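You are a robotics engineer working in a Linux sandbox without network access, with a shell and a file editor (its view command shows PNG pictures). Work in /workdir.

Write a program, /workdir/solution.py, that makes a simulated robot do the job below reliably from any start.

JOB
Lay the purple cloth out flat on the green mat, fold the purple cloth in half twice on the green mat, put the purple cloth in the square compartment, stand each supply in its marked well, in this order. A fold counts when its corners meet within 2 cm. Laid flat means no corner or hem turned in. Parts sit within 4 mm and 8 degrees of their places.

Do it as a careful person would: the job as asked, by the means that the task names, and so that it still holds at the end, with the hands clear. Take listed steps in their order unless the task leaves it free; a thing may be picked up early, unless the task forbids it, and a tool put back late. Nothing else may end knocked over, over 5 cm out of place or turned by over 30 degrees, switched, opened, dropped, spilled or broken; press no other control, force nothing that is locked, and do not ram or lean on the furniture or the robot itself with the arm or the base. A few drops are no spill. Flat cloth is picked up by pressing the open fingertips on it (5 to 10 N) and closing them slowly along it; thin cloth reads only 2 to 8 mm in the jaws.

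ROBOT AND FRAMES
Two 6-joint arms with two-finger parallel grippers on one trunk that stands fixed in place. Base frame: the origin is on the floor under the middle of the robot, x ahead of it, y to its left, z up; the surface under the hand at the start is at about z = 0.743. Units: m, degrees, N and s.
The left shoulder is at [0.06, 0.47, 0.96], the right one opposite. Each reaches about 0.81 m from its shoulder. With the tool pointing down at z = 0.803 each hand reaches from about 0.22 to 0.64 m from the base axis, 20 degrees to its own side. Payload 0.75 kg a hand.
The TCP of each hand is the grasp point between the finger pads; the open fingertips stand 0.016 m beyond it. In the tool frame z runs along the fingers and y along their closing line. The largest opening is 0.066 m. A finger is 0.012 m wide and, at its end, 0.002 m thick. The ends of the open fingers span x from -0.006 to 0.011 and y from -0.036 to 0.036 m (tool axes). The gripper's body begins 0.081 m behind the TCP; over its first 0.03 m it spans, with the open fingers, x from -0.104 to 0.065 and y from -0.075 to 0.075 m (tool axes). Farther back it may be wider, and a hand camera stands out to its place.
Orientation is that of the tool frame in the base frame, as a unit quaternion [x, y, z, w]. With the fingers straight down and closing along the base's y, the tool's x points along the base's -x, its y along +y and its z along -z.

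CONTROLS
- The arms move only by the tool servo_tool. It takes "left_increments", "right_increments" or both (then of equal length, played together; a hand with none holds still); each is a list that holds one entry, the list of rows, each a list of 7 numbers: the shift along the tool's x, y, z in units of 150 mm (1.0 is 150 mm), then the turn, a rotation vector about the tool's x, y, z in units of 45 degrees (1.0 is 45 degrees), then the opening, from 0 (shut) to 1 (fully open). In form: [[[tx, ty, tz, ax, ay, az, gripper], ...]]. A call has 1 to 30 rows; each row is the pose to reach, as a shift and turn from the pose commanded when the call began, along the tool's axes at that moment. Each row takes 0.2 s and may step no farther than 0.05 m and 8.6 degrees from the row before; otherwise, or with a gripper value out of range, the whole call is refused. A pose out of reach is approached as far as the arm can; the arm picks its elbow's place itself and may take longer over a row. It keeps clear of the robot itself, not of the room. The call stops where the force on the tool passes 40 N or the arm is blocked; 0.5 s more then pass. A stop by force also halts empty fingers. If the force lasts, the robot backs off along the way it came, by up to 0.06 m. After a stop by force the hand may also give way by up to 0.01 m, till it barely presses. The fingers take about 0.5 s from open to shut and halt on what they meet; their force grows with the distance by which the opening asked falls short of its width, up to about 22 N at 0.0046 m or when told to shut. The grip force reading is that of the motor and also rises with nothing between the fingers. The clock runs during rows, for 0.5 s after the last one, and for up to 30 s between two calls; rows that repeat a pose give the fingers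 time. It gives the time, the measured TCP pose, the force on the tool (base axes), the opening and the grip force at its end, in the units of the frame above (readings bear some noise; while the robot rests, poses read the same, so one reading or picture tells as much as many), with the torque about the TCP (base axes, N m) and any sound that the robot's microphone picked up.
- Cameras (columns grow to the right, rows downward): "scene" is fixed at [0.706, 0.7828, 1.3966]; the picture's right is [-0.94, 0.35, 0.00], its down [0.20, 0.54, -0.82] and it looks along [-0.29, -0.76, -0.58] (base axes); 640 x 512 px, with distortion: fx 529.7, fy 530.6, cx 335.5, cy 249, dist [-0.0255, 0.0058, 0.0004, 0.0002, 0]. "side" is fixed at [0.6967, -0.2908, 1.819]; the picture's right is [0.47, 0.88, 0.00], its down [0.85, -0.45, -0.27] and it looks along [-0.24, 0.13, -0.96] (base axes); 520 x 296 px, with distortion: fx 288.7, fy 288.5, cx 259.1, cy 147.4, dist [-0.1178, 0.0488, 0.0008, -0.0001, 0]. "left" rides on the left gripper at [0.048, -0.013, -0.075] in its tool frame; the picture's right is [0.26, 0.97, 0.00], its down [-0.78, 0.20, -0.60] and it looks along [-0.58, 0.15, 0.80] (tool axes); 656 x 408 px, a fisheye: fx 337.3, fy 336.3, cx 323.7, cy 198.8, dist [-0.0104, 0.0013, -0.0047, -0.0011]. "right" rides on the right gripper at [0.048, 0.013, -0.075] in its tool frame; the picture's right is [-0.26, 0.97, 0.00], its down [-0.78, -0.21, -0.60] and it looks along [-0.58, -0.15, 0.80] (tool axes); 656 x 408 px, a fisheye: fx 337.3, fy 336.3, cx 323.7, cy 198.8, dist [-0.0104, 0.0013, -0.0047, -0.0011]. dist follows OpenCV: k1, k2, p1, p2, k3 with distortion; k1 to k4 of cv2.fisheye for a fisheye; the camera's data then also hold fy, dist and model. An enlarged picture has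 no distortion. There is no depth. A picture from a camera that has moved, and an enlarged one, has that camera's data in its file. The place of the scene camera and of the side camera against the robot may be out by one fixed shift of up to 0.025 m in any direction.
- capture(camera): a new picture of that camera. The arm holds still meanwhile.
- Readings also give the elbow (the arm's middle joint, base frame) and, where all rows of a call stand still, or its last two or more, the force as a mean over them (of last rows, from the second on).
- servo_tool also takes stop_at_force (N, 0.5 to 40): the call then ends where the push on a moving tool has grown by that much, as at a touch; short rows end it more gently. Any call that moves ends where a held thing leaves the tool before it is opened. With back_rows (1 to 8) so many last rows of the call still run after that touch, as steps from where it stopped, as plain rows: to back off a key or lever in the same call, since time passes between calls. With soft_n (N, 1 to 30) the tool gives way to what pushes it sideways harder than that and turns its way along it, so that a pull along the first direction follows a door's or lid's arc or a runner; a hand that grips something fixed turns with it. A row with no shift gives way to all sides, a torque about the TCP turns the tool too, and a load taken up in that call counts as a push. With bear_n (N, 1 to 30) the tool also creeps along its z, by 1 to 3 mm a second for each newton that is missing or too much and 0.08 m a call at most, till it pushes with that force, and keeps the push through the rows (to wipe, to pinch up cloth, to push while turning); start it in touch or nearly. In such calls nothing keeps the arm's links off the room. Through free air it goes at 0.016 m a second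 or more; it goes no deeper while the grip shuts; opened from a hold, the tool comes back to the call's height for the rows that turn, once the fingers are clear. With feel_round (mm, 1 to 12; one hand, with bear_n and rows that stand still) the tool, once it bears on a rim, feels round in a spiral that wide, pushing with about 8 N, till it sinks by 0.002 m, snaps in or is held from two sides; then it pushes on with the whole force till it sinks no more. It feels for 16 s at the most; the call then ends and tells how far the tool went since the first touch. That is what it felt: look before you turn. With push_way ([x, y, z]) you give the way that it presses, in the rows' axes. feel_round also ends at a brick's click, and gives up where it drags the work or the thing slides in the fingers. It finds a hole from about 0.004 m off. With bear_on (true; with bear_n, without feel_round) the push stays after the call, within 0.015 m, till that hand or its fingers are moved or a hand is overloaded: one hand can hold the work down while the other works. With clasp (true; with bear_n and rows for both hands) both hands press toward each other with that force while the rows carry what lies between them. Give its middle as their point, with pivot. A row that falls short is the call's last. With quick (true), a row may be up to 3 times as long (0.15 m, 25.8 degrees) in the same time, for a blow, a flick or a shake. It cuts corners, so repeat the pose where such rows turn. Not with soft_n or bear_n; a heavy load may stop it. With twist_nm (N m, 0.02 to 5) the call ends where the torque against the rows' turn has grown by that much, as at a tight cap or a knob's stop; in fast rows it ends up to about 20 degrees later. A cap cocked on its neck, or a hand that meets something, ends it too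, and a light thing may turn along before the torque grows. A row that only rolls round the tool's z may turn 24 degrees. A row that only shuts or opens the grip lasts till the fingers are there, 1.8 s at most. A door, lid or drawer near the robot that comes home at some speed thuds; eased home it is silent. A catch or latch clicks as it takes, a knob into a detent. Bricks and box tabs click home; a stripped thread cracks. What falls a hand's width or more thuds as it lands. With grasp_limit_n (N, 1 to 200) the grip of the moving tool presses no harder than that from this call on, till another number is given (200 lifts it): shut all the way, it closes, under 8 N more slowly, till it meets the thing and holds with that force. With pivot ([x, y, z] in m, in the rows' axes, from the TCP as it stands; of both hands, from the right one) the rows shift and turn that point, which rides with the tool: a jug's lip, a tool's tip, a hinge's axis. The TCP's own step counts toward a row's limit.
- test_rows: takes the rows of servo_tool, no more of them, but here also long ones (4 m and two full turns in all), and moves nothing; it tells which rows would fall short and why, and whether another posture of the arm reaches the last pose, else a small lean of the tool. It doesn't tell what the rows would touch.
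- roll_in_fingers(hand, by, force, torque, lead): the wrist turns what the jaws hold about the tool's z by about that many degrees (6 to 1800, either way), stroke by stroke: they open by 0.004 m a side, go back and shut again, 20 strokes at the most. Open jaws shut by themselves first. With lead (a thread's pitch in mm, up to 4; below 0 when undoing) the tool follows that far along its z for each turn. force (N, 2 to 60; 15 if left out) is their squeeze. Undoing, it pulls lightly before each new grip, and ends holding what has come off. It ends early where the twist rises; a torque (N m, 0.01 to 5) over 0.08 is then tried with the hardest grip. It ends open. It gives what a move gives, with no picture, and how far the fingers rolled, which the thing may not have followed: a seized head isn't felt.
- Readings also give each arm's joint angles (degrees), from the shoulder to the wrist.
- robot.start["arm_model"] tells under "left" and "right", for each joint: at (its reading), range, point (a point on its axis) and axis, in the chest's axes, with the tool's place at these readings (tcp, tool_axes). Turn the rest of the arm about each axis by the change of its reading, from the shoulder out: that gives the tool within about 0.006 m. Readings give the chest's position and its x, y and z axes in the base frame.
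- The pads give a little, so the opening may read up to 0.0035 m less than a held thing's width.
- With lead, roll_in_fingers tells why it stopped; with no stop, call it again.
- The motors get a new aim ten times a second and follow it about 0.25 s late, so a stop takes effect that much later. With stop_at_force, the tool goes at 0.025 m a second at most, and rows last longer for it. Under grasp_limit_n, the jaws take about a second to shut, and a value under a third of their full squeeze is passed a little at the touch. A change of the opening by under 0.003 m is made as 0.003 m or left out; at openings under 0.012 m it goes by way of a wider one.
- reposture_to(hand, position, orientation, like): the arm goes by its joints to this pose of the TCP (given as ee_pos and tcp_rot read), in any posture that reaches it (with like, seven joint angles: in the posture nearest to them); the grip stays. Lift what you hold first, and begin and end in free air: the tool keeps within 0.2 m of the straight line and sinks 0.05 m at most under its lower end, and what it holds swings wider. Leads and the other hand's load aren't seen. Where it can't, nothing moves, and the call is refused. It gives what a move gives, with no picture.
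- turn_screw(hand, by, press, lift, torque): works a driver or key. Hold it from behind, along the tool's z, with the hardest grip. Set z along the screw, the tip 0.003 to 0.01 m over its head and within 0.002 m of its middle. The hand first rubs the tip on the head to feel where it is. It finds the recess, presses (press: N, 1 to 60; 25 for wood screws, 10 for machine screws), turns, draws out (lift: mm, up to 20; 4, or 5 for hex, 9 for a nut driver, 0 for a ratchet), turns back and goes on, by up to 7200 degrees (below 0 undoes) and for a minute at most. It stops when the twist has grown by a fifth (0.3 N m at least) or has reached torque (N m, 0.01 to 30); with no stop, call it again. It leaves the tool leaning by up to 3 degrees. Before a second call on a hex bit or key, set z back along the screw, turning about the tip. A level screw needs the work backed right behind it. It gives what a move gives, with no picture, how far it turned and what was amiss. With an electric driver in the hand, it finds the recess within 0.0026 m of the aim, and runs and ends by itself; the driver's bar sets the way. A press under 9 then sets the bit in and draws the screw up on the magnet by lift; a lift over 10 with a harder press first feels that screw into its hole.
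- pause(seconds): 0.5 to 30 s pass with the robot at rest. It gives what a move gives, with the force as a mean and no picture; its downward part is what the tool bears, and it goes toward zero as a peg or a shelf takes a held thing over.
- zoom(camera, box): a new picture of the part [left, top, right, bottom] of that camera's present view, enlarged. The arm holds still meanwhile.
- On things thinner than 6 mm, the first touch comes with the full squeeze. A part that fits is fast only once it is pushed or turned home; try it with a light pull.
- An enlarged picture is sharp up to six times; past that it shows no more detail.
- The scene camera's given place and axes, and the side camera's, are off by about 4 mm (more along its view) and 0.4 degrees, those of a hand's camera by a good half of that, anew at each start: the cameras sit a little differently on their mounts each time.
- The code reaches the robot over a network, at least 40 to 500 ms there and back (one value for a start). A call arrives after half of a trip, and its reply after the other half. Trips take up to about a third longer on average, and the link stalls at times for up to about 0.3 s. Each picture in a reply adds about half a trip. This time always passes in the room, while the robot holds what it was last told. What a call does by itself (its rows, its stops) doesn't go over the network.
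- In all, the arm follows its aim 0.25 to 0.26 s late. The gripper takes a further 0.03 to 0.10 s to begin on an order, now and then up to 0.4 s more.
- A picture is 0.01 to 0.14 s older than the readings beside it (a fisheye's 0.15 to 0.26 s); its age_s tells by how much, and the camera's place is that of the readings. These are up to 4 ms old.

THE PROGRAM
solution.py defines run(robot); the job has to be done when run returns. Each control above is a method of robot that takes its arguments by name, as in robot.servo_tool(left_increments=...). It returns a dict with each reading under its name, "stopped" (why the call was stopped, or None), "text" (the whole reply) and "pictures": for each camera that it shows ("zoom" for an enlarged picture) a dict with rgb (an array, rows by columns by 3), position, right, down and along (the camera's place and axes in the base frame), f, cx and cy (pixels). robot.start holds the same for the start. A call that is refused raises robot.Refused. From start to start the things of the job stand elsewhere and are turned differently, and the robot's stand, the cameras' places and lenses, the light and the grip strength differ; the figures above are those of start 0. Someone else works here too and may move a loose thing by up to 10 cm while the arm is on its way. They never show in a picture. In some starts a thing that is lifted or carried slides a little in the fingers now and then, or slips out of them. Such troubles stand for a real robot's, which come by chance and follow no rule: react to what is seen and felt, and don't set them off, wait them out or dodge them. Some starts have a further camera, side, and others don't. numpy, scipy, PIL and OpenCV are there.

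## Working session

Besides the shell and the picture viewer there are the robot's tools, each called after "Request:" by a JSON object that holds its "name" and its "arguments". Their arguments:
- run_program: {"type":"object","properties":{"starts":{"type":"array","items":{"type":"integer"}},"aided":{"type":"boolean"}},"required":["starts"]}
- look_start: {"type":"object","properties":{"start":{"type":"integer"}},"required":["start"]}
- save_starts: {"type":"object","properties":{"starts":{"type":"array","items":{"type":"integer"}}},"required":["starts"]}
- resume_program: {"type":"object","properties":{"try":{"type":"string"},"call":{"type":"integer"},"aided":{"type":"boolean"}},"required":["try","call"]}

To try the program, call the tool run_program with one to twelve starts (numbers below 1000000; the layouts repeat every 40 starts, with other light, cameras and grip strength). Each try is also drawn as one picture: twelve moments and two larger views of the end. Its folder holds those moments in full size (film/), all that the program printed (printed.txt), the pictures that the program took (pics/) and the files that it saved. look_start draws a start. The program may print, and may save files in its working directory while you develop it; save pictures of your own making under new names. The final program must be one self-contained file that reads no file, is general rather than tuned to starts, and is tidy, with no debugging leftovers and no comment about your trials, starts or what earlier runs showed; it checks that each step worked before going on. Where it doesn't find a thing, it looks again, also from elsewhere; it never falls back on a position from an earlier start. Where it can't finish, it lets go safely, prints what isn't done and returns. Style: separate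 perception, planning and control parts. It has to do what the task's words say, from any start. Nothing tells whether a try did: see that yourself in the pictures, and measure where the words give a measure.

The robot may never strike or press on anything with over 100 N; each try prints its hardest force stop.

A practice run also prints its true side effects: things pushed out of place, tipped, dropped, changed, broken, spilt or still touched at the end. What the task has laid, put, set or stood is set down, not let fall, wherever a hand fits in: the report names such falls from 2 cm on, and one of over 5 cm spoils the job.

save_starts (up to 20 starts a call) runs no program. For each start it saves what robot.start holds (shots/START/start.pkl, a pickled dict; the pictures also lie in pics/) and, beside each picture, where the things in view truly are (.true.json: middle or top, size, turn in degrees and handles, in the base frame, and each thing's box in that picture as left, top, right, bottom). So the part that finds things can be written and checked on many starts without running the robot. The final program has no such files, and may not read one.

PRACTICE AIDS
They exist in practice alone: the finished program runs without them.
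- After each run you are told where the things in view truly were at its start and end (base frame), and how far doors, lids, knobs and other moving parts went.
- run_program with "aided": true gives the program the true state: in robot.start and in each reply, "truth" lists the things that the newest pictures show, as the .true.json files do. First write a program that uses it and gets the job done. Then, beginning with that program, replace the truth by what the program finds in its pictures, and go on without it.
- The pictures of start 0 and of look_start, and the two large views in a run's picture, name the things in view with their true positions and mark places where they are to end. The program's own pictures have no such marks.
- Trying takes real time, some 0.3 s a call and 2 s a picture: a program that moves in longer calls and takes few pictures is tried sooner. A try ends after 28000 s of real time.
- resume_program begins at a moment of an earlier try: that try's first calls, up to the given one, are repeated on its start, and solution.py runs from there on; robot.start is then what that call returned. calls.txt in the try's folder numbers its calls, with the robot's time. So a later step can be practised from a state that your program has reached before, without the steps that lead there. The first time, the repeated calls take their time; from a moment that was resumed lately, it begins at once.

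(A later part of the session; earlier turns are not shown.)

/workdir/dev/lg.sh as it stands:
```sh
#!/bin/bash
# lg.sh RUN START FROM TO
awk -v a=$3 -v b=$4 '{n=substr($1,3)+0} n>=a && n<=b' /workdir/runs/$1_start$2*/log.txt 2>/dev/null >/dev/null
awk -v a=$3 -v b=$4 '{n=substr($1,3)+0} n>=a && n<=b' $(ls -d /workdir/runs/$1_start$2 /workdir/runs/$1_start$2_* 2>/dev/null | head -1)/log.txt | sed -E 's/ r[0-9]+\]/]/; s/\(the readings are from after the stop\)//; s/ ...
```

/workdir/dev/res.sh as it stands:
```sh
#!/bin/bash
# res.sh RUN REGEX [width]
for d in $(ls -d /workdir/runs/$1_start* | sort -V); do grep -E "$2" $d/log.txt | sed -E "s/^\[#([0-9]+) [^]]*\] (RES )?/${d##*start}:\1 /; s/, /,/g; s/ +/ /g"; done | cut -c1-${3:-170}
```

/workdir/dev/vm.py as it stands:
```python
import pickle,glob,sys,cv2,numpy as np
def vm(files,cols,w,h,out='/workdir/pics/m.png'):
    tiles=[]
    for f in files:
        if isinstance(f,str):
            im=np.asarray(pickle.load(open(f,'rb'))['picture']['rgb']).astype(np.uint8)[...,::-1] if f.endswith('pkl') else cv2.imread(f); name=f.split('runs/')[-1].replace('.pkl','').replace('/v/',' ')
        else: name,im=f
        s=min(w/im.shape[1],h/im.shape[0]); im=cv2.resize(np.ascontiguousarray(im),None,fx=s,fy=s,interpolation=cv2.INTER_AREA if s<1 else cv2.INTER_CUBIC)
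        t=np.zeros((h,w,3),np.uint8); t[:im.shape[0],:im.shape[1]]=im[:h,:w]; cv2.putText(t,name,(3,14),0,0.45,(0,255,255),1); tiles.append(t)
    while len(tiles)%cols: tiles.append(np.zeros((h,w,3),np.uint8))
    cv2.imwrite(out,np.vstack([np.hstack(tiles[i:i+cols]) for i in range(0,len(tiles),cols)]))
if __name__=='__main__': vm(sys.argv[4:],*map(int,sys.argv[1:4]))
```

Request:
{"name": "run_program", "arguments": {"starts": [200,201,202,203,204,205,206,207,209,210,211,212], "aided": true}}

```text
start 200: the program ran to its end; ended at 540 s after 350 calls; force stops 0; side effects: kit crepe is still touched; picture: runs/036_start200/film.png
truly, at the start (base frame, m): purple cloth middle [0.605, 0.352, 0.762], its own corners [[0.504, 0.399, 0.741], [0.586, 0.323, 0.741], [0.605, 0.249, 0.741], [0.646, 0.43, 0.741]], 18% lying open; green mat top [0.525, -0.04, 0.743], turned -90.0 degrees; square compartment top [0.552, -0.395, 0.745], turned -90.0 degrees; small foam ball middle [0.478, 0.426, 0.762], turned 7.0 degrees; small glue pot middle [0.48, 0.291, 0.761], turned -96.0 degrees; blue pin tube middle [0.483, 0.227, 0.764], turned -100.0 degrees; red ribbon roll middle [0.353, 0.324, 0.755], turned 89.0 degrees; gold thread bobbin middle [0.35, 0.438, 0.76], turned -61.0 degrees
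truly, at the end (base frame, m): purple cloth middle [0.524, 0.102, 0.757], its own corners [[0.567, 0.053, 0.768], [0.351, 0.133, 0.747], [0.557, 0.199, 0.743], [0.587, 0.154, 0.745]], 36% lying open; green mat top [0.525, -0.04, 0.743], turned -90.0 degrees; square compartment top [0.552, -0.397, 0.745], turned -90.0 degrees; small foam ball middle [0.478, 0.426, 0.762], turned 7.0 degrees; small glue pot middle [0.48, 0.291, 0.761], turned -96.0 degrees; blue pin tube middle [0.483, 0.227, 0.764], turned -100.0 degrees; red ribbon roll middle [0.353, 0.324, 0.755], turned 89.0 degrees; gold thread bobbin middle [0.35, 0.438, 0.76], turned -61.0 degrees; wooden kit case middle [0.51, -0.397, 0.752], turned -90.0 degrees
TimeoutError: practice time limit

start 201: the program ran to its end; ended at 563 s after 315 calls; force stops 0; side effects: kit crepe is still touched; picture: runs/036_start201/film.png
truly, at the start (base frame, m): purple cloth middle [0.511, 0.307, 0.759], its own corners [[0.429, 0.35, 0.741], [0.479, 0.272, 0.741], [0.472, 0.205, 0.741], [0.633, 0.333, 0.743]], 22% lying open; green mat top [0.425, -0.04, 0.743], turned -90.0 degrees; square compartment top [0.452, -0.395, 0.745], turned -90.0 degrees; small foam ball middle [0.295, 0.341, 0.762], turned 97.0 degrees; small glue pot middle [0.466, 0.414, 0.761], turned -123.0 degrees; blue pin tube middle [0.356, 0.336, 0.764], turned 62.0 degrees; red ribbon roll middle [0.268, 0.268, 0.755], turned 174.0 degrees; gold thread bobbin middle [0.28, 0.205, 0.76], turned 173.0 degrees
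truly, at the end (base frame, m): purple cloth middle [0.218, -0.06, 0.778], its own corners [[0.204, 0.11, 0.702], [0.212, 0.106, 0.7], [0.197, -0.226, 0.703], [0.186, -0.224, 0.71]], 15% lying open; green mat top [0.425, -0.04, 0.743], turned -90.0 degrees; square compartment top [0.452, -0.395, 0.745], turned -90.0 degrees; small foam ball middle [0.295, 0.341, 0.762], turned 97.0 degrees; small glue pot middle [0.466, 0.414, 0.761], turned -123.0 degrees; blue pin tube middle [0.356, 0.336, 0.764], turned 62.0 degrees; red ribbon roll middle [0.268, 0.268, 0.755], turned 174.0 degrees; gold thread bobbin middle [0.28, 0.205, 0.76], turned 173.0 degrees; wooden kit case middle [0.41, -0.395, 0.752], turned -90.0 degrees
TimeoutError: practice time limit

start 202: the program ran to its end; ended at 513 s after 365 calls; force stops 0; side effects: kit crepe is still touched; picture: runs/036_start202/film.png
truly, at the start (base frame, m): purple cloth middle [0.493, 0.319, 0.762], its own corners [[0.431, 0.41, 0.741], [0.456, 0.296, 0.741], [0.454, 0.218, 0.741], [0.588, 0.375, 0.741]], 21% lying open; green mat top [0.425, -0.04, 0.743], turned -90.0 degrees; square compartment top [0.452, -0.395, 0.745], turned -90.0 degrees; small foam ball middle [0.318, 0.416, 0.762], turned -176.0 degrees; small glue pot middle [0.283, 0.287, 0.761], turned -179.0 degrees; blue pin tube middle [0.38, 0.318, 0.764], turned 25.0 degrees; red ribbon roll middle [0.393, 0.389, 0.755], turned -64.0 degrees; gold thread bobbin middle [0.263, 0.233, 0.76], turned 78.0 degrees; wooden kit case middle [0.41, -0.395, 0.752], turned -90.0 degrees
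truly, at the end (base frame, m): purple cloth middle [0.374, -0.062, 0.769], its own corners [[0.296, 0.057, 0.744], [0.294, 0.052, 0.745], [0.279, -0.164, 0.744], [0.291, -0.175, 0.745]], 36% lying open; green mat top [0.425, -0.04, 0.743], turned -90.0 degrees; square compartment top [0.452, -0.395, 0.745], turned -90.0 degrees; small foam ball middle [0.318, 0.416, 0.762], turned -176.0 degrees; small glue pot middle [0.283, 0.287, 0.761], turned -179.0 degrees; blue pin tube middle [0.38, 0.318, 0.764], turned 25.0 degrees; red ribbon roll middle [0.393, 0.389, 0.755], turned -64.0 degrees; gold thread bobbin middle [0.263, 0.233, 0.76], turned 78.0 degrees; wooden kit case middle [0.41, -0.395, 0.752], turned -90.0 degrees
TimeoutError: practice time limit

start 203: the program ran to its end; ended at 562 s after 349 calls; force stops 0; side effects: none; picture: runs/036_start203/film.png
truly, at the start (base frame, m): purple cloth middle [0.518, 0.305, 0.76], its own corners [[0.438, 0.366, 0.741], [0.491, 0.267, 0.741], [0.502, 0.184, 0.741], [0.623, 0.32, 0.742]], 21% lying open; green mat top [0.425, -0.04, 0.743], turned -90.0 degrees; square compartment top [0.452, -0.395, 0.745], turned -90.0 degrees; small foam ball middle [0.309, 0.388, 0.762], turned 131.0 degrees; small glue pot middle [0.326, 0.229, 0.761], turned -176.0 degrees; blue pin tube middle [0.395, 0.439, 0.764], turned -85.0 degrees; red ribbon roll middle [0.321, 0.311, 0.755], turned -90.0 degrees; gold thread bobbin middle [0.375, 0.328, 0.76], turned -111.0 degrees; wooden kit case middle [0.41, -0.395, 0.752], turned -90.0 degrees
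truly, at the end (base frame, m): purple cloth middle [0.445, -0.39, 0.749], its own corners [[0.508, -0.293, 0.75], [0.503, -0.295, 0.747], [0.524, -0.301, 0.746], [0.515, -0.313, 0.76]], 26% lying open; green mat top [0.425, -0.04, 0.743], turned -90.0 degrees; square compartment top [0.452, -0.395, 0.745], turned -90.0 degrees; small foam ball middle [0.295, -0.314, 0.77], turned 128.0 degrees; small glue pot middle [0.298, -0.477, 0.769], turned -176.0 degrees; blue pin tube middle [0.299, -0.438, 0.772], turned -83.0 degrees; red ribbon roll middle [0.298, -0.4, 0.763], turned -102.0 degrees; gold thread bobbin middle [0.299, -0.359, 0.768], turned -111.0 degrees; wooden kit case middle [0.41, -0.395, 0.752], turned -90.0 degrees

start 204: the program ran to its end; ended at 550 s after 349 calls; force stops 0; side effects: kit crepe is still touched; picture: runs/036_start204/film.png
truly, at the start (base frame, m): purple cloth middle [0.533, 0.323, 0.762], its own corners [[0.449, 0.377, 0.741], [0.502, 0.286, 0.741], [0.503, 0.214, 0.741], [0.653, 0.369, 0.743]], 21% lying open; green mat top [0.475, -0.04, 0.743], turned -90.0 degrees; square compartment top [0.502, -0.395, 0.745], turned -90.0 degrees; small foam ball middle [0.43, 0.313, 0.762], turned -84.0 degrees; small glue pot middle [0.328, 0.225, 0.761], turned -143.0 degrees; blue pin tube middle [0.412, 0.246, 0.764], turned 143.0 degrees; red ribbon roll middle [0.308, 0.42, 0.755], turned -12.0 degrees; gold thread bobbin middle [0.37, 0.315, 0.76], turned 8.0 degrees
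truly, at the end (base frame, m): purple cloth middle [0.462, -0.021, 0.745], its own corners [[0.298, 0.147, 0.752], [0.629, 0.141, 0.744], [0.623, -0.19, 0.747], [0.299, -0.18, 0.744]], 98% lying open; green mat top [0.475, -0.04, 0.743], turned -90.0 degrees; square compartment top [0.502, -0.395, 0.745], turned -90.0 degrees; small foam ball middle [0.426, 0.313, 0.762], turned -87.0 degrees; small glue pot middle [0.328, 0.225, 0.761], turned -143.0 degrees; blue pin tube middle [0.412, 0.246, 0.764], turned 143.0 degrees; red ribbon roll middle [0.308, 0.42, 0.755], turned -12.0 degrees; gold thread bobbin middle [0.37, 0.315, 0.76], turned 8.0 degrees; wooden kit case middle [0.46, -0.395, 0.752], turned -90.0 degrees
TimeoutError: practice time limit

start 205: the program ran to its end; ended at 532 s after 353 calls; force stops 0; side effects: none; picture: runs/036_start205/film.png
truly, at the start (base frame, m): purple cloth middle [0.469, 0.286, 0.763], its own corners [[0.389, 0.356, 0.741], [0.44, 0.255, 0.741], [0.431, 0.181, 0.741], [0.537, 0.352, 0.741]], 20% lying open; green mat top [0.375, -0.04, 0.743], turned -90.0 degrees; square compartment top [0.402, -0.395, 0.745], turned -90.0 degrees; small foam ball middle [0.405, 0.425, 0.762], turned 96.0 degrees; small glue pot middle [0.32, 0.236, 0.761], turned -145.0 degrees; blue pin tube middle [0.337, 0.333, 0.764], turned 37.0 degrees; red ribbon roll middle [0.239, 0.245, 0.755], turned -146.0 degrees; gold thread bobbin middle [0.234, 0.366, 0.76], turned 34.0 degrees; wooden kit case middle [0.36, -0.395, 0.752], turned -90.0 degrees
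truly, at the end (base frame, m): purple cloth middle [0.378, -0.358, 0.759], its own corners [[0.31, -0.31, 0.746], [0.338, -0.239, 0.744], [0.328, -0.232, 0.747], [0.322, -0.323, 0.75]], 25% lying open; green mat top [0.375, -0.04, 0.743], turned -90.0 degrees; square compartment top [0.402, -0.395, 0.745], turned -90.0 degrees; small foam ball middle [0.248, -0.313, 0.77], turned 96.0 degrees; small glue pot middle [0.248, -0.477, 0.769], turned -152.0 degrees; blue pin tube middle [0.247, -0.438, 0.772], turned 37.0 degrees; red ribbon roll middle [0.249, -0.399, 0.763], turned -147.0 degrees; gold thread bobbin middle [0.249, -0.359, 0.768], turned 12.0 degrees; wooden kit case middle [0.36, -0.395, 0.752], turned -90.0 degrees

start 206: the program ran to its end; ended at 562 s after 362 calls; force stops 0; side effects: kit crepe is still touched; picture: runs/036_start206/film.png
truly, at the start (base frame, m): purple cloth middle [0.525, 0.302, 0.763], its own corners [[0.456, 0.383, 0.741], [0.485, 0.268, 0.741], [0.479, 0.192, 0.741], [0.649, 0.363, 0.742]], 26% lying open; green mat top [0.425, -0.04, 0.743], turned -90.0 degrees; square compartment top [0.452, -0.395, 0.745], turned -90.0 degrees; small foam ball middle [0.334, 0.355, 0.762], turned 18.0 degrees; small glue pot middle [0.307, 0.288, 0.761], turned 159.0 degrees; blue pin tube middle [0.347, 0.22, 0.764], turned -168.0 degrees; red ribbon roll middle [0.42, 0.46, 0.755], turned 156.0 degrees; gold thread bobbin middle [0.366, 0.291, 0.76], turned -18.0 degrees
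truly, at the end (base frame, m): purple cloth middle [0.181, -0.123, 0.854], its own corners [[0.192, -0.038, 0.778], [0.175, -0.039, 0.788], [0.202, -0.039, 0.782], [0.201, -0.052, 0.783]], 7% lying open; green mat top [0.425, -0.04, 0.743], turned -90.0 degrees; square compartment top [0.452, -0.395, 0.745], turned -90.0 degrees; small foam ball middle [0.334, 0.355, 0.762], turned 18.0 degrees; small glue pot middle [0.307, 0.288, 0.761], turned 159.0 degrees; blue pin tube middle [0.347, 0.22, 0.764], turned -168.0 degrees; red ribbon roll middle [0.42, 0.46, 0.755], turned 156.0 degrees; gold thread bobbin middle [0.366, 0.291, 0.76], turned -18.0 degrees; wooden kit case middle [0.41, -0.395, 0.752], turned -90.0 degrees
TimeoutError: practice time limit

start 207: the program ran to its end; ended at 291 s after 154 calls; force stops 0; side effects: none; picture: runs/036_start207/film.png
truly, at the start (base frame, m): purple cloth middle [0.509, 0.316, 0.761], its own corners [[0.458, 0.428, 0.752], [0.447, 0.271, 0.741], [0.455, 0.209, 0.741], [0.58, 0.387, 0.741]], 24% lying open; green mat top [0.425, -0.04, 0.743], turned -90.0 degrees; square compartment top [0.452, -0.395, 0.745], turned -90.0 degrees; small foam ball middle [0.267, 0.352, 0.762], turned 103.0 degrees; small glue pot middle [0.358, 0.309, 0.761], turned -131.0 degrees; blue pin tube middle [0.463, 0.388, 0.764], turned 133.0 degrees; red ribbon roll middle [0.384, 0.431, 0.755], turned -39.0 degrees; gold thread bobbin middle [0.351, 0.228, 0.76], turned -143.0 degrees
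truly, at the end (base frame, m): purple cloth middle [0.423, -0.024, 0.746], its own corners [[0.589, -0.183, 0.744], [0.28, -0.143, 0.744], [0.254, 0.11, 0.754], [0.524, -0.061, 0.747]], 74% lying open; green mat top [0.425, -0.04, 0.743], turned -90.0 degrees; square compartment top [0.452, -0.395, 0.745], turned -90.0 degrees; small foam ball middle [0.267, 0.352, 0.762], turned 103.0 degrees; small glue pot middle [0.358, 0.309, 0.761], turned -131.0 degrees; blue pin tube middle [0.463, 0.388, 0.764], turned 133.0 degrees; red ribbon roll middle [0.384, 0.431, 0.755], turned -39.0 degrees; gold thread bobbin middle [0.351, 0.228, 0.76], turned -143.0 degrees; wooden kit case middle [0.41, -0.395, 0.752], turned -90.0 degrees

start 209: the program ran to its end; ended at 619 s after 323 calls; force stops 0; side effects: kit crepe is still touched; picture: runs/036_start209/film.png
truly, at the start (base frame, m): purple cloth middle [0.543, 0.315, 0.764], its own corners [[0.48, 0.409, 0.741], [0.48, 0.29, 0.741], [0.474, 0.235, 0.743], [0.617, 0.385, 0.747]], 20% lying open; green mat top [0.425, -0.04, 0.743], turned -90.0 degrees; square compartment top [0.452, -0.395, 0.745], turned -90.0 degrees; small foam ball middle [0.387, 0.381, 0.762], turned -85.0 degrees; small glue pot middle [0.262, 0.223, 0.761], turned 122.0 degrees; blue pin tube middle [0.279, 0.403, 0.764], turned -134.0 degrees; red ribbon roll middle [0.391, 0.236, 0.755], turned 4.0 degrees; gold thread bobbin middle [0.299, 0.287, 0.76], turned -27.0 degrees
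truly, at the end (base frame, m): purple cloth middle [0.396, -0.061, 0.762], its own corners [[0.32, 0.073, 0.749], [0.335, 0.056, 0.751], [0.325, -0.203, 0.744], [0.319, -0.195, 0.75]], 40% lying open; green mat top [0.425, -0.04, 0.743], turned -90.0 degrees; square compartment top [0.452, -0.395, 0.745], turned -90.0 degrees; small foam ball middle [0.387, 0.381, 0.762], turned -85.0 degrees; small glue pot middle [0.262, 0.223, 0.761], turned 122.0 degrees; blue pin tube middle [0.279, 0.403, 0.764], turned -134.0 degrees; red ribbon roll middle [0.391, 0.236, 0.755], turned 4.0 degrees; gold thread bobbin middle [0.299, 0.287, 0.76], turned -27.0 degrees; wooden kit case middle [0.41, -0.395, 0.752], turned -90.0 degrees
TimeoutError: practice time limit

start 210: the program ran to its end; ended at 384 s after 243 calls; force stops 5, the hardest at 41 N; side effects: none; picture: runs/036_start210/film.png
truly, at the start (base frame, m): purple cloth middle [0.503, 0.325, 0.763], its own corners [[0.413, 0.382, 0.741], [0.476, 0.288, 0.741], [0.489, 0.209, 0.741], [0.575, 0.387, 0.741]], 20% lying open; green mat top [0.425, -0.04, 0.743], turned -90.0 degrees; square compartment top [0.452, -0.395, 0.745], turned -90.0 degrees; small foam ball middle [0.294, 0.489, 0.762], turned -121.0 degrees; small glue pot middle [0.397, 0.433, 0.761], turned 137.0 degrees; blue pin tube middle [0.301, 0.234, 0.764], turned -55.0 degrees; red ribbon roll middle [0.364, 0.298, 0.755], turned 152.0 degrees; gold thread bobbin middle [0.402, 0.219, 0.76], turned 17.0 degrees; wooden kit case middle [0.41, -0.395, 0.752], turned -90.0 degrees
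truly, at the end (base frame, m): purple cloth middle [0.328, -0.146, 0.749], its own corners [[0.202, -0.147, 0.746], [0.208, -0.144, 0.741], [0.262, -0.045, 0.744], [0.258, -0.06, 0.76]], 31% lying open; green mat top [0.425, -0.04, 0.743], turned -90.0 degrees; square compartment top [0.452, -0.395, 0.745], turned -90.0 degrees; small foam ball middle [0.294, 0.489, 0.762], turned -121.0 degrees; small glue pot middle [0.397, 0.433, 0.761], turned 137.0 degrees; blue pin tube middle [0.301, 0.234, 0.764], turned -55.0 degrees; red ribbon roll middle [0.364, 0.298, 0.755], turned 152.0 degrees; gold thread bobbin middle [0.402, 0.219, 0.76], turned 17.0 degrees; wooden kit case middle [0.41, -0.395, 0.752], turned -90.0 degrees

start 211: the program ran to its end; ended at 500 s after 307 calls; force stops 0; side effects: none; picture: runs/036_start211/film.png
truly, at the start (base frame, m): purple cloth middle [0.594, 0.295, 0.759], its own corners [[0.511, 0.334, 0.741], [0.564, 0.256, 0.741], [0.56, 0.185, 0.741], [0.709, 0.332, 0.744]], 22% lying open; green mat top [0.475, -0.04, 0.743], turned -90.0 degrees; square compartment top [0.502, -0.395, 0.745], turned -90.0 degrees; small foam ball middle [0.413, 0.321, 0.762], turned -142.0 degrees; small glue pot middle [0.337, 0.242, 0.761], turned -37.0 degrees; blue pin tube middle [0.387, 0.401, 0.764], turned -7.0 degrees; red ribbon roll middle [0.402, 0.243, 0.755], turned 101.0 degrees; gold thread bobbin middle [0.311, 0.451, 0.76], turned -41.0 degrees; wooden kit case middle [0.46, -0.395, 0.752], turned -90.0 degrees
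truly, at the end (base frame, m): purple cloth middle [0.503, -0.13, 0.751], its own corners [[0.521, -0.247, 0.744], [0.474, -0.015, 0.745], [0.398, 0.0, 0.747], [0.591, -0.244, 0.759]], 36% lying open; green mat top [0.475, -0.04, 0.743], turned -90.0 degrees; square compartment top [0.502, -0.395, 0.745], turned -90.0 degrees; small foam ball middle [0.413, 0.321, 0.762], turned -142.0 degrees; small glue pot middle [0.337, 0.242, 0.761], turned -37.0 degrees; blue pin tube middle [0.387, 0.401, 0.764], turned -7.0 degrees; red ribbon roll middle [0.402, 0.243, 0.755], turned 101.0 degrees; gold thread bobbin middle [0.311, 0.451, 0.76], turned -41.0 degrees; wooden kit case middle [0.46, -0.395, 0.752], turned -90.0 degrees
TimeoutError: practice time limit

start 212: the program ran to its end; ended at 607 s after 336 calls; force stops 0; side effects: none; picture: runs/036_start212/film.png
truly, at the start (base frame, m): purple cloth middle [0.514, 0.326, 0.765], its own corners [[0.457, 0.427, 0.741], [0.458, 0.29, 0.742], [0.453, 0.227, 0.741], [0.627, 0.386, 0.741]], 21% lying open; green mat top [0.425, -0.04, 0.743], turned -90.0 degrees; square compartment top [0.452, -0.395, 0.745], turned -90.0 degrees; small foam ball middle [0.309, 0.241, 0.762], turned -130.0 degrees; small glue pot middle [0.33, 0.482, 0.761], turned -60.0 degrees; blue pin tube middle [0.34, 0.319, 0.764], turned 73.0 degrees; red ribbon roll middle [0.296, 0.399, 0.755], turned -73.0 degrees; gold thread bobbin middle [0.468, 0.398, 0.76], turned 10.0 degrees
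truly, at the end (base frame, m): purple cloth middle [0.465, -0.38, 0.752], its own corners [[0.559, -0.359, 0.768], [0.528, -0.289, 0.766], [0.535, -0.291, 0.763], [0.543, -0.301, 0.746]], 25% lying open; green mat top [0.425, -0.04, 0.743], turned -90.0 degrees; square compartment top [0.452, -0.395, 0.745], turned -90.0 degrees; small foam ball middle [0.299, -0.314, 0.77], turned -130.0 degrees; small glue pot middle [0.33, 0.482, 0.761], turned -60.0 degrees; blue pin tube middle [0.298, -0.438, 0.772], turned 65.0 degrees; red ribbon roll middle [0.298, -0.399, 0.763], turned -77.0 degrees; gold thread bobbin middle [0.322, 0.0, 0.763], turned 9.0 degrees; wooden kit case middle [0.41, -0.395, 0.752], turned -90.0 degrees
TimeoutError: practice time limit
```

```bash
cd /workdir/dev; ./res.sh 036 "RES (pinch \(0.04[6]|pinch \(0.0[56]|pinch lifted|draped [0-9]|released|fold2|slid [0-9]+ \[\[|left over|dragged|boxed|SETBACK)" 120 | sed -E 's/(pinch .*\]) \[\[.*/\1/'
```

```text
200:183 released [[-2,6,5,2],[0,1,2,1]]
200:194 pinch (0.046,8.0,False) [2.5,3.4]
200:198 pinch lifted [2.5,3.1]
200:206 draped 125 [[26,51,3],[-24,-34,-1],[-26,-63,-3],[23,47,2]]
200:210 fold2 [234,226,161,160]
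200:211 released 125 [[26,51,3],[-24,-35,-1],[-25,-63,-3],[23,47,2]]
201:122 released [[-1,1,2,1],[0,1,8,1]]
201:135 pinch (0.046,13.0,False) [2.2,3.1]
201:139 pinch lifted [2.2,3.1]
201:147 draped 93 [[2,41,1],[-48,-35,1],[33,-42,1],[13,35,1]]
201:151 fold2 [201,168,160,219]
201:152 released 94 [[2,40,1],[-49,-35,2],[33,-41,1],[13,36,1]]
202:180 released [[-4,-8,4,1],[-4,-3,2,2]]
202:198 pinch (0.046,13.0,True) [8.8,4.0]
202:202 pinch lifted [8.5,4.0]
202:210 draped 112 [[2,45,3],[-31,-58,1],[6,-27,1],[22,41,1]]
202:215 fold2 [216,208,160,170]
202:216 released 115 [[-1,43,3],[-31,-59,1],[8,-26,1],[23,42,1]]
202:328 released [[-4,-2,2,1],[-3,-4,2,1]]
202:343 pinch (0.046,13.0,True) [2.2,3.5]
202:363 pinch (0.046,16.0,False) [4.0,3.7]
 shape = fold_in_half(rig,shape,mat,np.array([max(0.35,mat[0] - 0.10),mat[1] - 0.09,MAT_Z]),2); draw(shape,{},"F2"); che
203:104 released [[1,2,12,1],[-1,3,7,1]]
203:115 pinch (0.046,8.0,False) [2.9,3.8]
203:136 pinch (0.046,16.0,True) [3.8,3.5]
203:140 pinch lifted [3.8,3.5]
203:148 draped 26 [[9,3,15],[-10,-3,2],[-9,-9,1],[9,9,1]]
203:153 fold2 [171,171,167,176]
203:154 released 26 [[9,4,15],[-10,-3,2],[-9,-9,1],[9,9,1]]
203:164 left over -1 [-4,-3] [170,167,181,171]
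203:165 slid 26 [[9,5,15],[-9,-4,3],[-7,-10,1],[7,10,1]]
203:174 dragged 23 [[11,2,17],[-7,-4,7],[-6,-9,4],[2,12,3]]
203:185 boxed 25 [[13,2,17],[-8,-5,7],[-6,-9,4],[1,12,3]]
205:115 released [[-3,6,7,1],[1,12,12,1]]
205:130 pinch (0.046,13.0,True) [3.4,4.2]
205:134 pinch lifted [3.4,4.2]
205:142 draped 19 [[4,7,16],[-8,6,10],[0,-9,8],[6,-4,1]]
205:147 fold2 [170,165,163,173]
205:148 released 19 [[3,7,16],[-8,6,10],[-1,-9,8],[6,-4,1]]
205:159 left over 9 [-50,8] [169,162,166,177]
205:166 left over 0 [-2,-1] [169,165,166,175]
205:167 slid 19 [[-7,3,17],[-5,-9,10],[9,-1,8],[3,7,1]]
205:177 dragged 92 [[47,-2,7],[34,-14,3],[-38,14,1],[-45,3,4]]
205:187 boxed 91 [[47,-3,7],[34,-15,3],[-37,14,1],[-44,4,4]]
206:132 released [[-2,6,4,1],[0,8,10,4]]
206:145 pinch (0.046,8.0,False) [2.4,2.0]
206:149 pinch lifted [2.4,2.0]
206:157 draped 145 [[4,54,9],[-60,-24,15],[53,-82,1],[2,51,2]]
206:161 fold2 [210,241,210,241]
206:162 released 145 [[5,54,9],[-60,-24,14],[53,-82,1],[3,51,2]]
206:343 released [[3,8,14,3],[-16,5,10,9]]
206:355 pinch (0.046,8.0,False) [4.8,3.7]
206:359 pinch lifted [4.8,3.7]
 shape = fold_in_half(rig,shape,mat,np.array([max(0.35,mat[0] - 0.10),mat[1] - 0.09,MAT_Z]),2); draw(shape,{},"F2"); che
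207:64 SETBACK an arm cannot go on ['lay_flat','pick_up','nip_edge','touch','follow','send']
207:81 SETBACK an arm cannot go on ['lay_flat','pick_up','nip_edge','touch','follow','send']
207:98 SETBACK an arm cannot go on ['lay_flat','pick_up','nip_edge','touch','follow','send']
207:115 SETBACK an arm cannot go on ['lay_flat','pick_up','nip_edge','touch','follow','send']
207:132 SETBACK an arm cannot go on ['lay_flat','pick_up','nip_edge','touch','follow','send']
207:149 SETBACK an arm cannot go on ['lay_flat','pick_up','nip_edge','touch','follow','send']
209:308 released [[-2,2,8,1],[-15,20,5,8]]
209:320 pinch (0.046,8.0,False) [3.2,3.0]
 shape = fold_in_half(rig,shape,mat,np.array([max(0.35,mat[0] - 0.10),mat[1] - 0.09,MAT_Z]),2); draw(shape,{},"F2"); che
210:130 released [[3,5,18,1],[-2,1,4,3]]
210:142 pinch (0.046,13.0,False) [2.5,3.3]
210:146 pinch lifted [2.5,3.3]
210:154 draped 117 [[24,39,18],[-26,-49,14],[-27,-45,-3],[27,54,1]]
210:160 fold2 [215,234,164,203]
210:161 released 117 [[24,39,16],[-26,-49,14],[-26,-45,-3],[28,54,1]]
210:183 SETBACK an arm met an obstacle ['lay_flat','pick_up','nip_edge','stroke','work','send','rows_played']
210:194 SETBACK an arm met an obstacle ['lay_flat','pick_up','nip_edge','push','work','send','rows_played']
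210:204 SETBACK an arm met an obstacle ['lay_flat','pick_up','nip_edge','stroke','work','send','rows_played']
210:215 SETBACK an arm met an obstacle ['lay_flat','pick_up','nip_edge','push','work','send','rows_played']
210:240 SETBACK an arm met an obstacle ['lay_flat','pick_up','nip_edge','stroke','work','send','rows_played']
211:225 released [[1,0,3,1],[1,-10,15,3]]
211:241 pinch (0.046,13.0,True) [2.3,3.5]
211:245 pinch lifted [2.3,3.5]
211:253 draped 152 [[30,68,1],[-36,-54,15],[-21,-73,19],[29,60,2]]
211:258 fold2 [211,223,211,223]
211:259 released 152 [[30,68,1],[-36,-54,13],[-22,-73,18],[29,60,1]]
212:133 released [[0,-4,5,1],[4,-13,20,7]]
212:143 pinch (0.046,8.0,False) [2.7,5.0]
212:166 pinch (0.046,16.0,True) [4.1,3.4]
212:170 pinch lifted [3.9,3.4]
212:178 draped 22 [[4,6,10],[-9,-7,7],[-6,-4,1],[10,3,1]]
212:183 fold2 [172,167,167,181]
212:184 released 22 [[4,6,10],[-9,-7,7],[-6,-4,1],[10,3,1]]
212:195 left over -1 [-4,-5] [167,168,182,171]
212:196 slid 21 [[5,7,10],[-8,-6,7],[-6,-3,1],[10,4,1]]
212:206 dragged 64 [[39,20,27],[-16,-13,27],[-16,-6,23],[-6,-1,3]]
212:221 boxed 77 [[49,18,25],[-21,-13,23],[-19,-6,20],[-9,2,3]]
```

```bash
cd /workdir/dev; for a in "203 85 155" "205 95 150" "212 112 185" "206 340 365"; do set -- $a; ./lg.sh 036 $1 $2 $3 170 | grep -E "pinch|hanging|shear|squared|tilts|  force" | sed -E "s/^\[#([0-9]+) [^]]*\] +(RES )?/$1:\1 /; s/, /,/g; s/ +/ /g"; done; R=../runs/036_start; ls ${R}203 | grep d_ | tr '\n' ' '; python3 vm.py 4 400 340 ${R}203/d_115_pinch.png ${R}203/d_136_pinch.png ${R}203/d_140_pinch.png ${R}203/d_142_hang.png ${R}203/d_146_hang.png ${R}203/d_153_F2.png ${R}203/d_155_F2s.png ${R}203/d_*_boxs.png ${R}205/d_136_hang.png ${R}205/d_149_F2s.png ${R}212/d_172_hang.png ${R}212/d_185_F2s.png && echo ok
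```

```text
203:87 force {'l': [0.6,-0.2,1.9],'r': [-1.0,0.8,1.5]} [array([ 4.7,-3.2,13.9]),array([ 3.9, 2.2,12.9])] level [0.5,0.4]
203:90 pinch (0.045,8.0,False) [2.9,2.6] [[-154,-166],[150,-172],[149,165],[-153,170]]
203:93 hanging [2.9,2.6] [[-16,-168,-152],[4,-171,-155],[23,161,-153],[-14,167,-155]]
203:95 hanging [2.9,2.6] [[3,-169,-153],[11,-168,-156],[25,162,-152],[7,169,-153]]
203:97 hanging [2.6,2.6] [[-33,-168,-149],[-15,-170,-155],[-17,163,-155],[-20,168,-154]]
203:104 tilts [22,4] [393,-86,743]
203:110 force {'l': [0.2,-2.4,5.7],'r': [0.4,1.2,1.9]} [array([ 3.5,-8.8,10.1]),array([3.8,3.9,8.6])] level [-1.0,0.4]
203:115 pinch (0.046,8.0,False) [2.9,3.8] [[-153,79],[-164,74],[149,88],[142,98]]
203:119 tilts [22,4] [386,-86,743]
203:125 force {'r': [-0.2,0.1,1.7]} [array([ 2.6, 2.2,15.3])] level [0.8]
203:130 force {'l': [0.6,-2.8,5.9]} [array([ 1. ,-3.9,16.4])] level [-1.1]
203:136 pinch (0.046,16.0,True) [3.8,3.5] [[-142,84],[-155,80],[142,84],[130,97]]
203:140 pinch lifted [3.8,3.5] [[-110,87],[-123,82],[108,93],[94,105]]
203:142 hanging [3.8,3.5] [[-25,87,-140],[1,78,-161],[3,73,-160],[14,92,-144]]
203:144 hanging [3.8,3.5] [[2,103,-128],[8,95,-149],[10,89,-151],[13,105,-136]]
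203:146 hanging [3.8,3.5] [[-41,93,-129],[-27,89,-152],[-26,82,-154],[-18,100,-138]]
205:98 force {'l': [-0.0,0.0,1.9],'r': [0.5,0.7,2.0]} [array([-1.2, 2.3,12. ]),array([-2.3,-1.7, 8. ])] level [0.2,0.3]
205:101 pinch (0.045,8.0,False) [2.7,2.3] [[-150,-165],[152,-171],[148,160],[-151,170]]
205:104 hanging [2.7,2.3] [[0,-165,-155],[10,-172,-155],[4,156,-154],[-14,170,-151]]
205:106 hanging [2.7,2.3] [[5,-165,-152],[18,-172,-155],[15,156,-155],[-5,169,-151]]
205:108 hanging [2.7,2.3] [[-144,-166,-33],[-138,-172,-39],[-144,155,-39],[-143,167,-28]]
205:115 tilts [24,2] [385,-68,743]
205:120 force {'r': [0.9,0.6,2.5]} [array([ 4.1, 5.1,13. ])] level [0.7]
205:124 force {'l': [1.1,-1.9,6.2]} [array([-0.1, 0.1,15.6])] level [-1.1]
205:130 pinch (0.046,13.0,True) [3.4,4.2] [[-141,83],[-154,79],[142,73],[150,72]]
205:134 pinch lifted [3.4,4.2] [[-112,88],[-126,85],[112,81],[120,81]]
205:136 hanging [3.4,4.2] [[-5,93,-126],[4,90,-150],[26,75,-144],[39,64,-145]]
205:138 hanging [3.4,4.2] [[-9,93,-129],[1,86,-155],[19,74,-149],[33,66,-152]]
205:140 hanging [3.4,4.2] [[-120,90,-38],[-125,86,-48],[-118,67,-49],[-92,68,-52]]
212:116 force {'l': [1.4,-1.0,0.1],'r': [0.7,0.0,1.3]} [array([ 2.7,-0.3,10.7]),array([ 0.4, 1.5,12.6])] level [0.5,0.4]
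212:119 pinch (0.045,8.0,False) [2.7,2.8] [[-151,-174],[153,-167],[150,170],[-145,157]]
212:122 hanging [2.7,2.8] [[-12,-172,-152],[4,-166,-153],[10,168,-154],[-16,155,-148]]
212:124 hanging [2.7,2.8] [[0,-172,-154],[6,-166,-156],[13,169,-154],[-4,160,-150]]
212:126 hanging [2.7,2.8] [[-33,-170,-152],[-23,-166,-155],[-25,170,-151],[-43,157,-142]]
212:133 tilts [24,2] [392,-64,743]
212:138 force {'l': [-1.1,-2.9,5.2],'r': [0.9,0.5,1.9]} [array([ 1.8,-5.9,13.7]),array([3.1,2.8,7.4])] level [-1.0,0.6]
212:143 pinch (0.046,8.0,False) [2.7,5.0] [[-156,84],[-162,78],[156,80],[140,79]]
212:147 tilts [24,2] [390,-60,743]
212:156 force {'r': [-0.0,-0.1,2.1]} [array([ 3.7, 4.4,14.7])] level [1.4]
212:161 force {'l': [0.7,-1.3,4.7]} [array([ 2. ,-4.4,16.3])] level [-0.7]
212:166 pinch (0.046,16.0,True) [4.1,3.4] [[-141,83],[-149,76],[147,86],[128,84]]
212:170 pinch lifted [3.9,3.4] [[-118,75],[-128,64],[126,78],[107,77]]
212:172 hanging [3.9,3.4] [[-28,80,-146],[-10,68,-162],[8,72,-163],[27,71,-139]]
212:174 hanging [3.9,3.4] [[-1,91,-141],[-3,74,-159],[14,78,-161],[33,74,-137]]
212:176 hanging [3.9,3.4] [[-40,83,-143],[-42,68,-159],[-29,71,-162],[-12,75,-147]]
206:343 tilts [26,2] [409,-73,743]
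206:349 force {'l': [0.3,-2.9,5.0],'r': [0.9,1.3,2.7]} [array([ 0.9,-5.8,11.9]),array([6.1,6.4,9.2])] level [-0.8,0.3]
206:355 pinch (0.046,8.0,False) [4.8,3.7] [[-147,74],[-155,78],[143,68],[147,84]]
206:359 pinch lifted [4.8,3.7] [[-117,69],[-126,73],[107,73],[111,88]]
206:361 hanging [4.8,3.7] [[-14,78,-145],[2,81,-158],[23,65,-149],[26,82,-152]]
d_022_heap.png d_037_skew.png d_051_hem.png d_073_smooth0.png d_081_flat.png d_090_pinch.png d_093_hang.png d_095_hang.png d_097_hang.png d_103_F1.png d_113_pinchleft.png d_114_pinchright.png d_115_pinch.png d_134_pinchleft.png d_135_pinchright.png d_136_pinch.png d_138_pinchleft.png d_139_pinchright.png d_140_pinch.png d_142_hang.png d_144_hang.png d_146_hang.png d_153_F2.png d_155_F2s.png d_164_slid.png d_177_rel.png d_184_box.png d_186_boxs.png ok
```

View /workdir/pics/m.png

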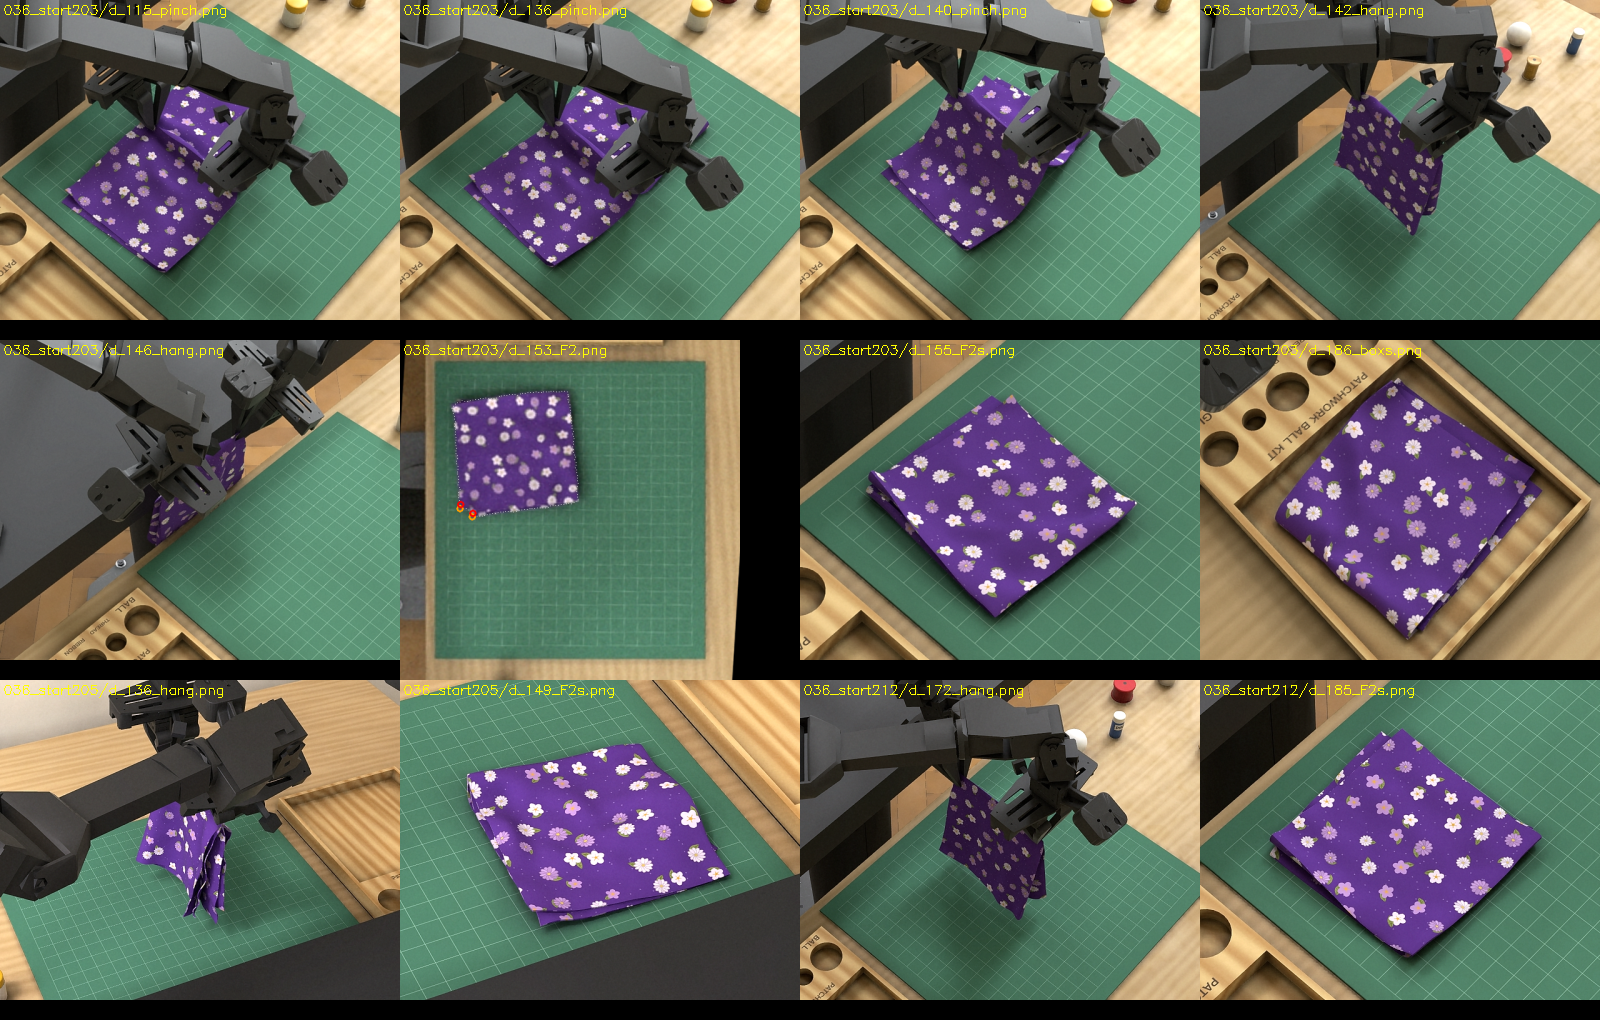

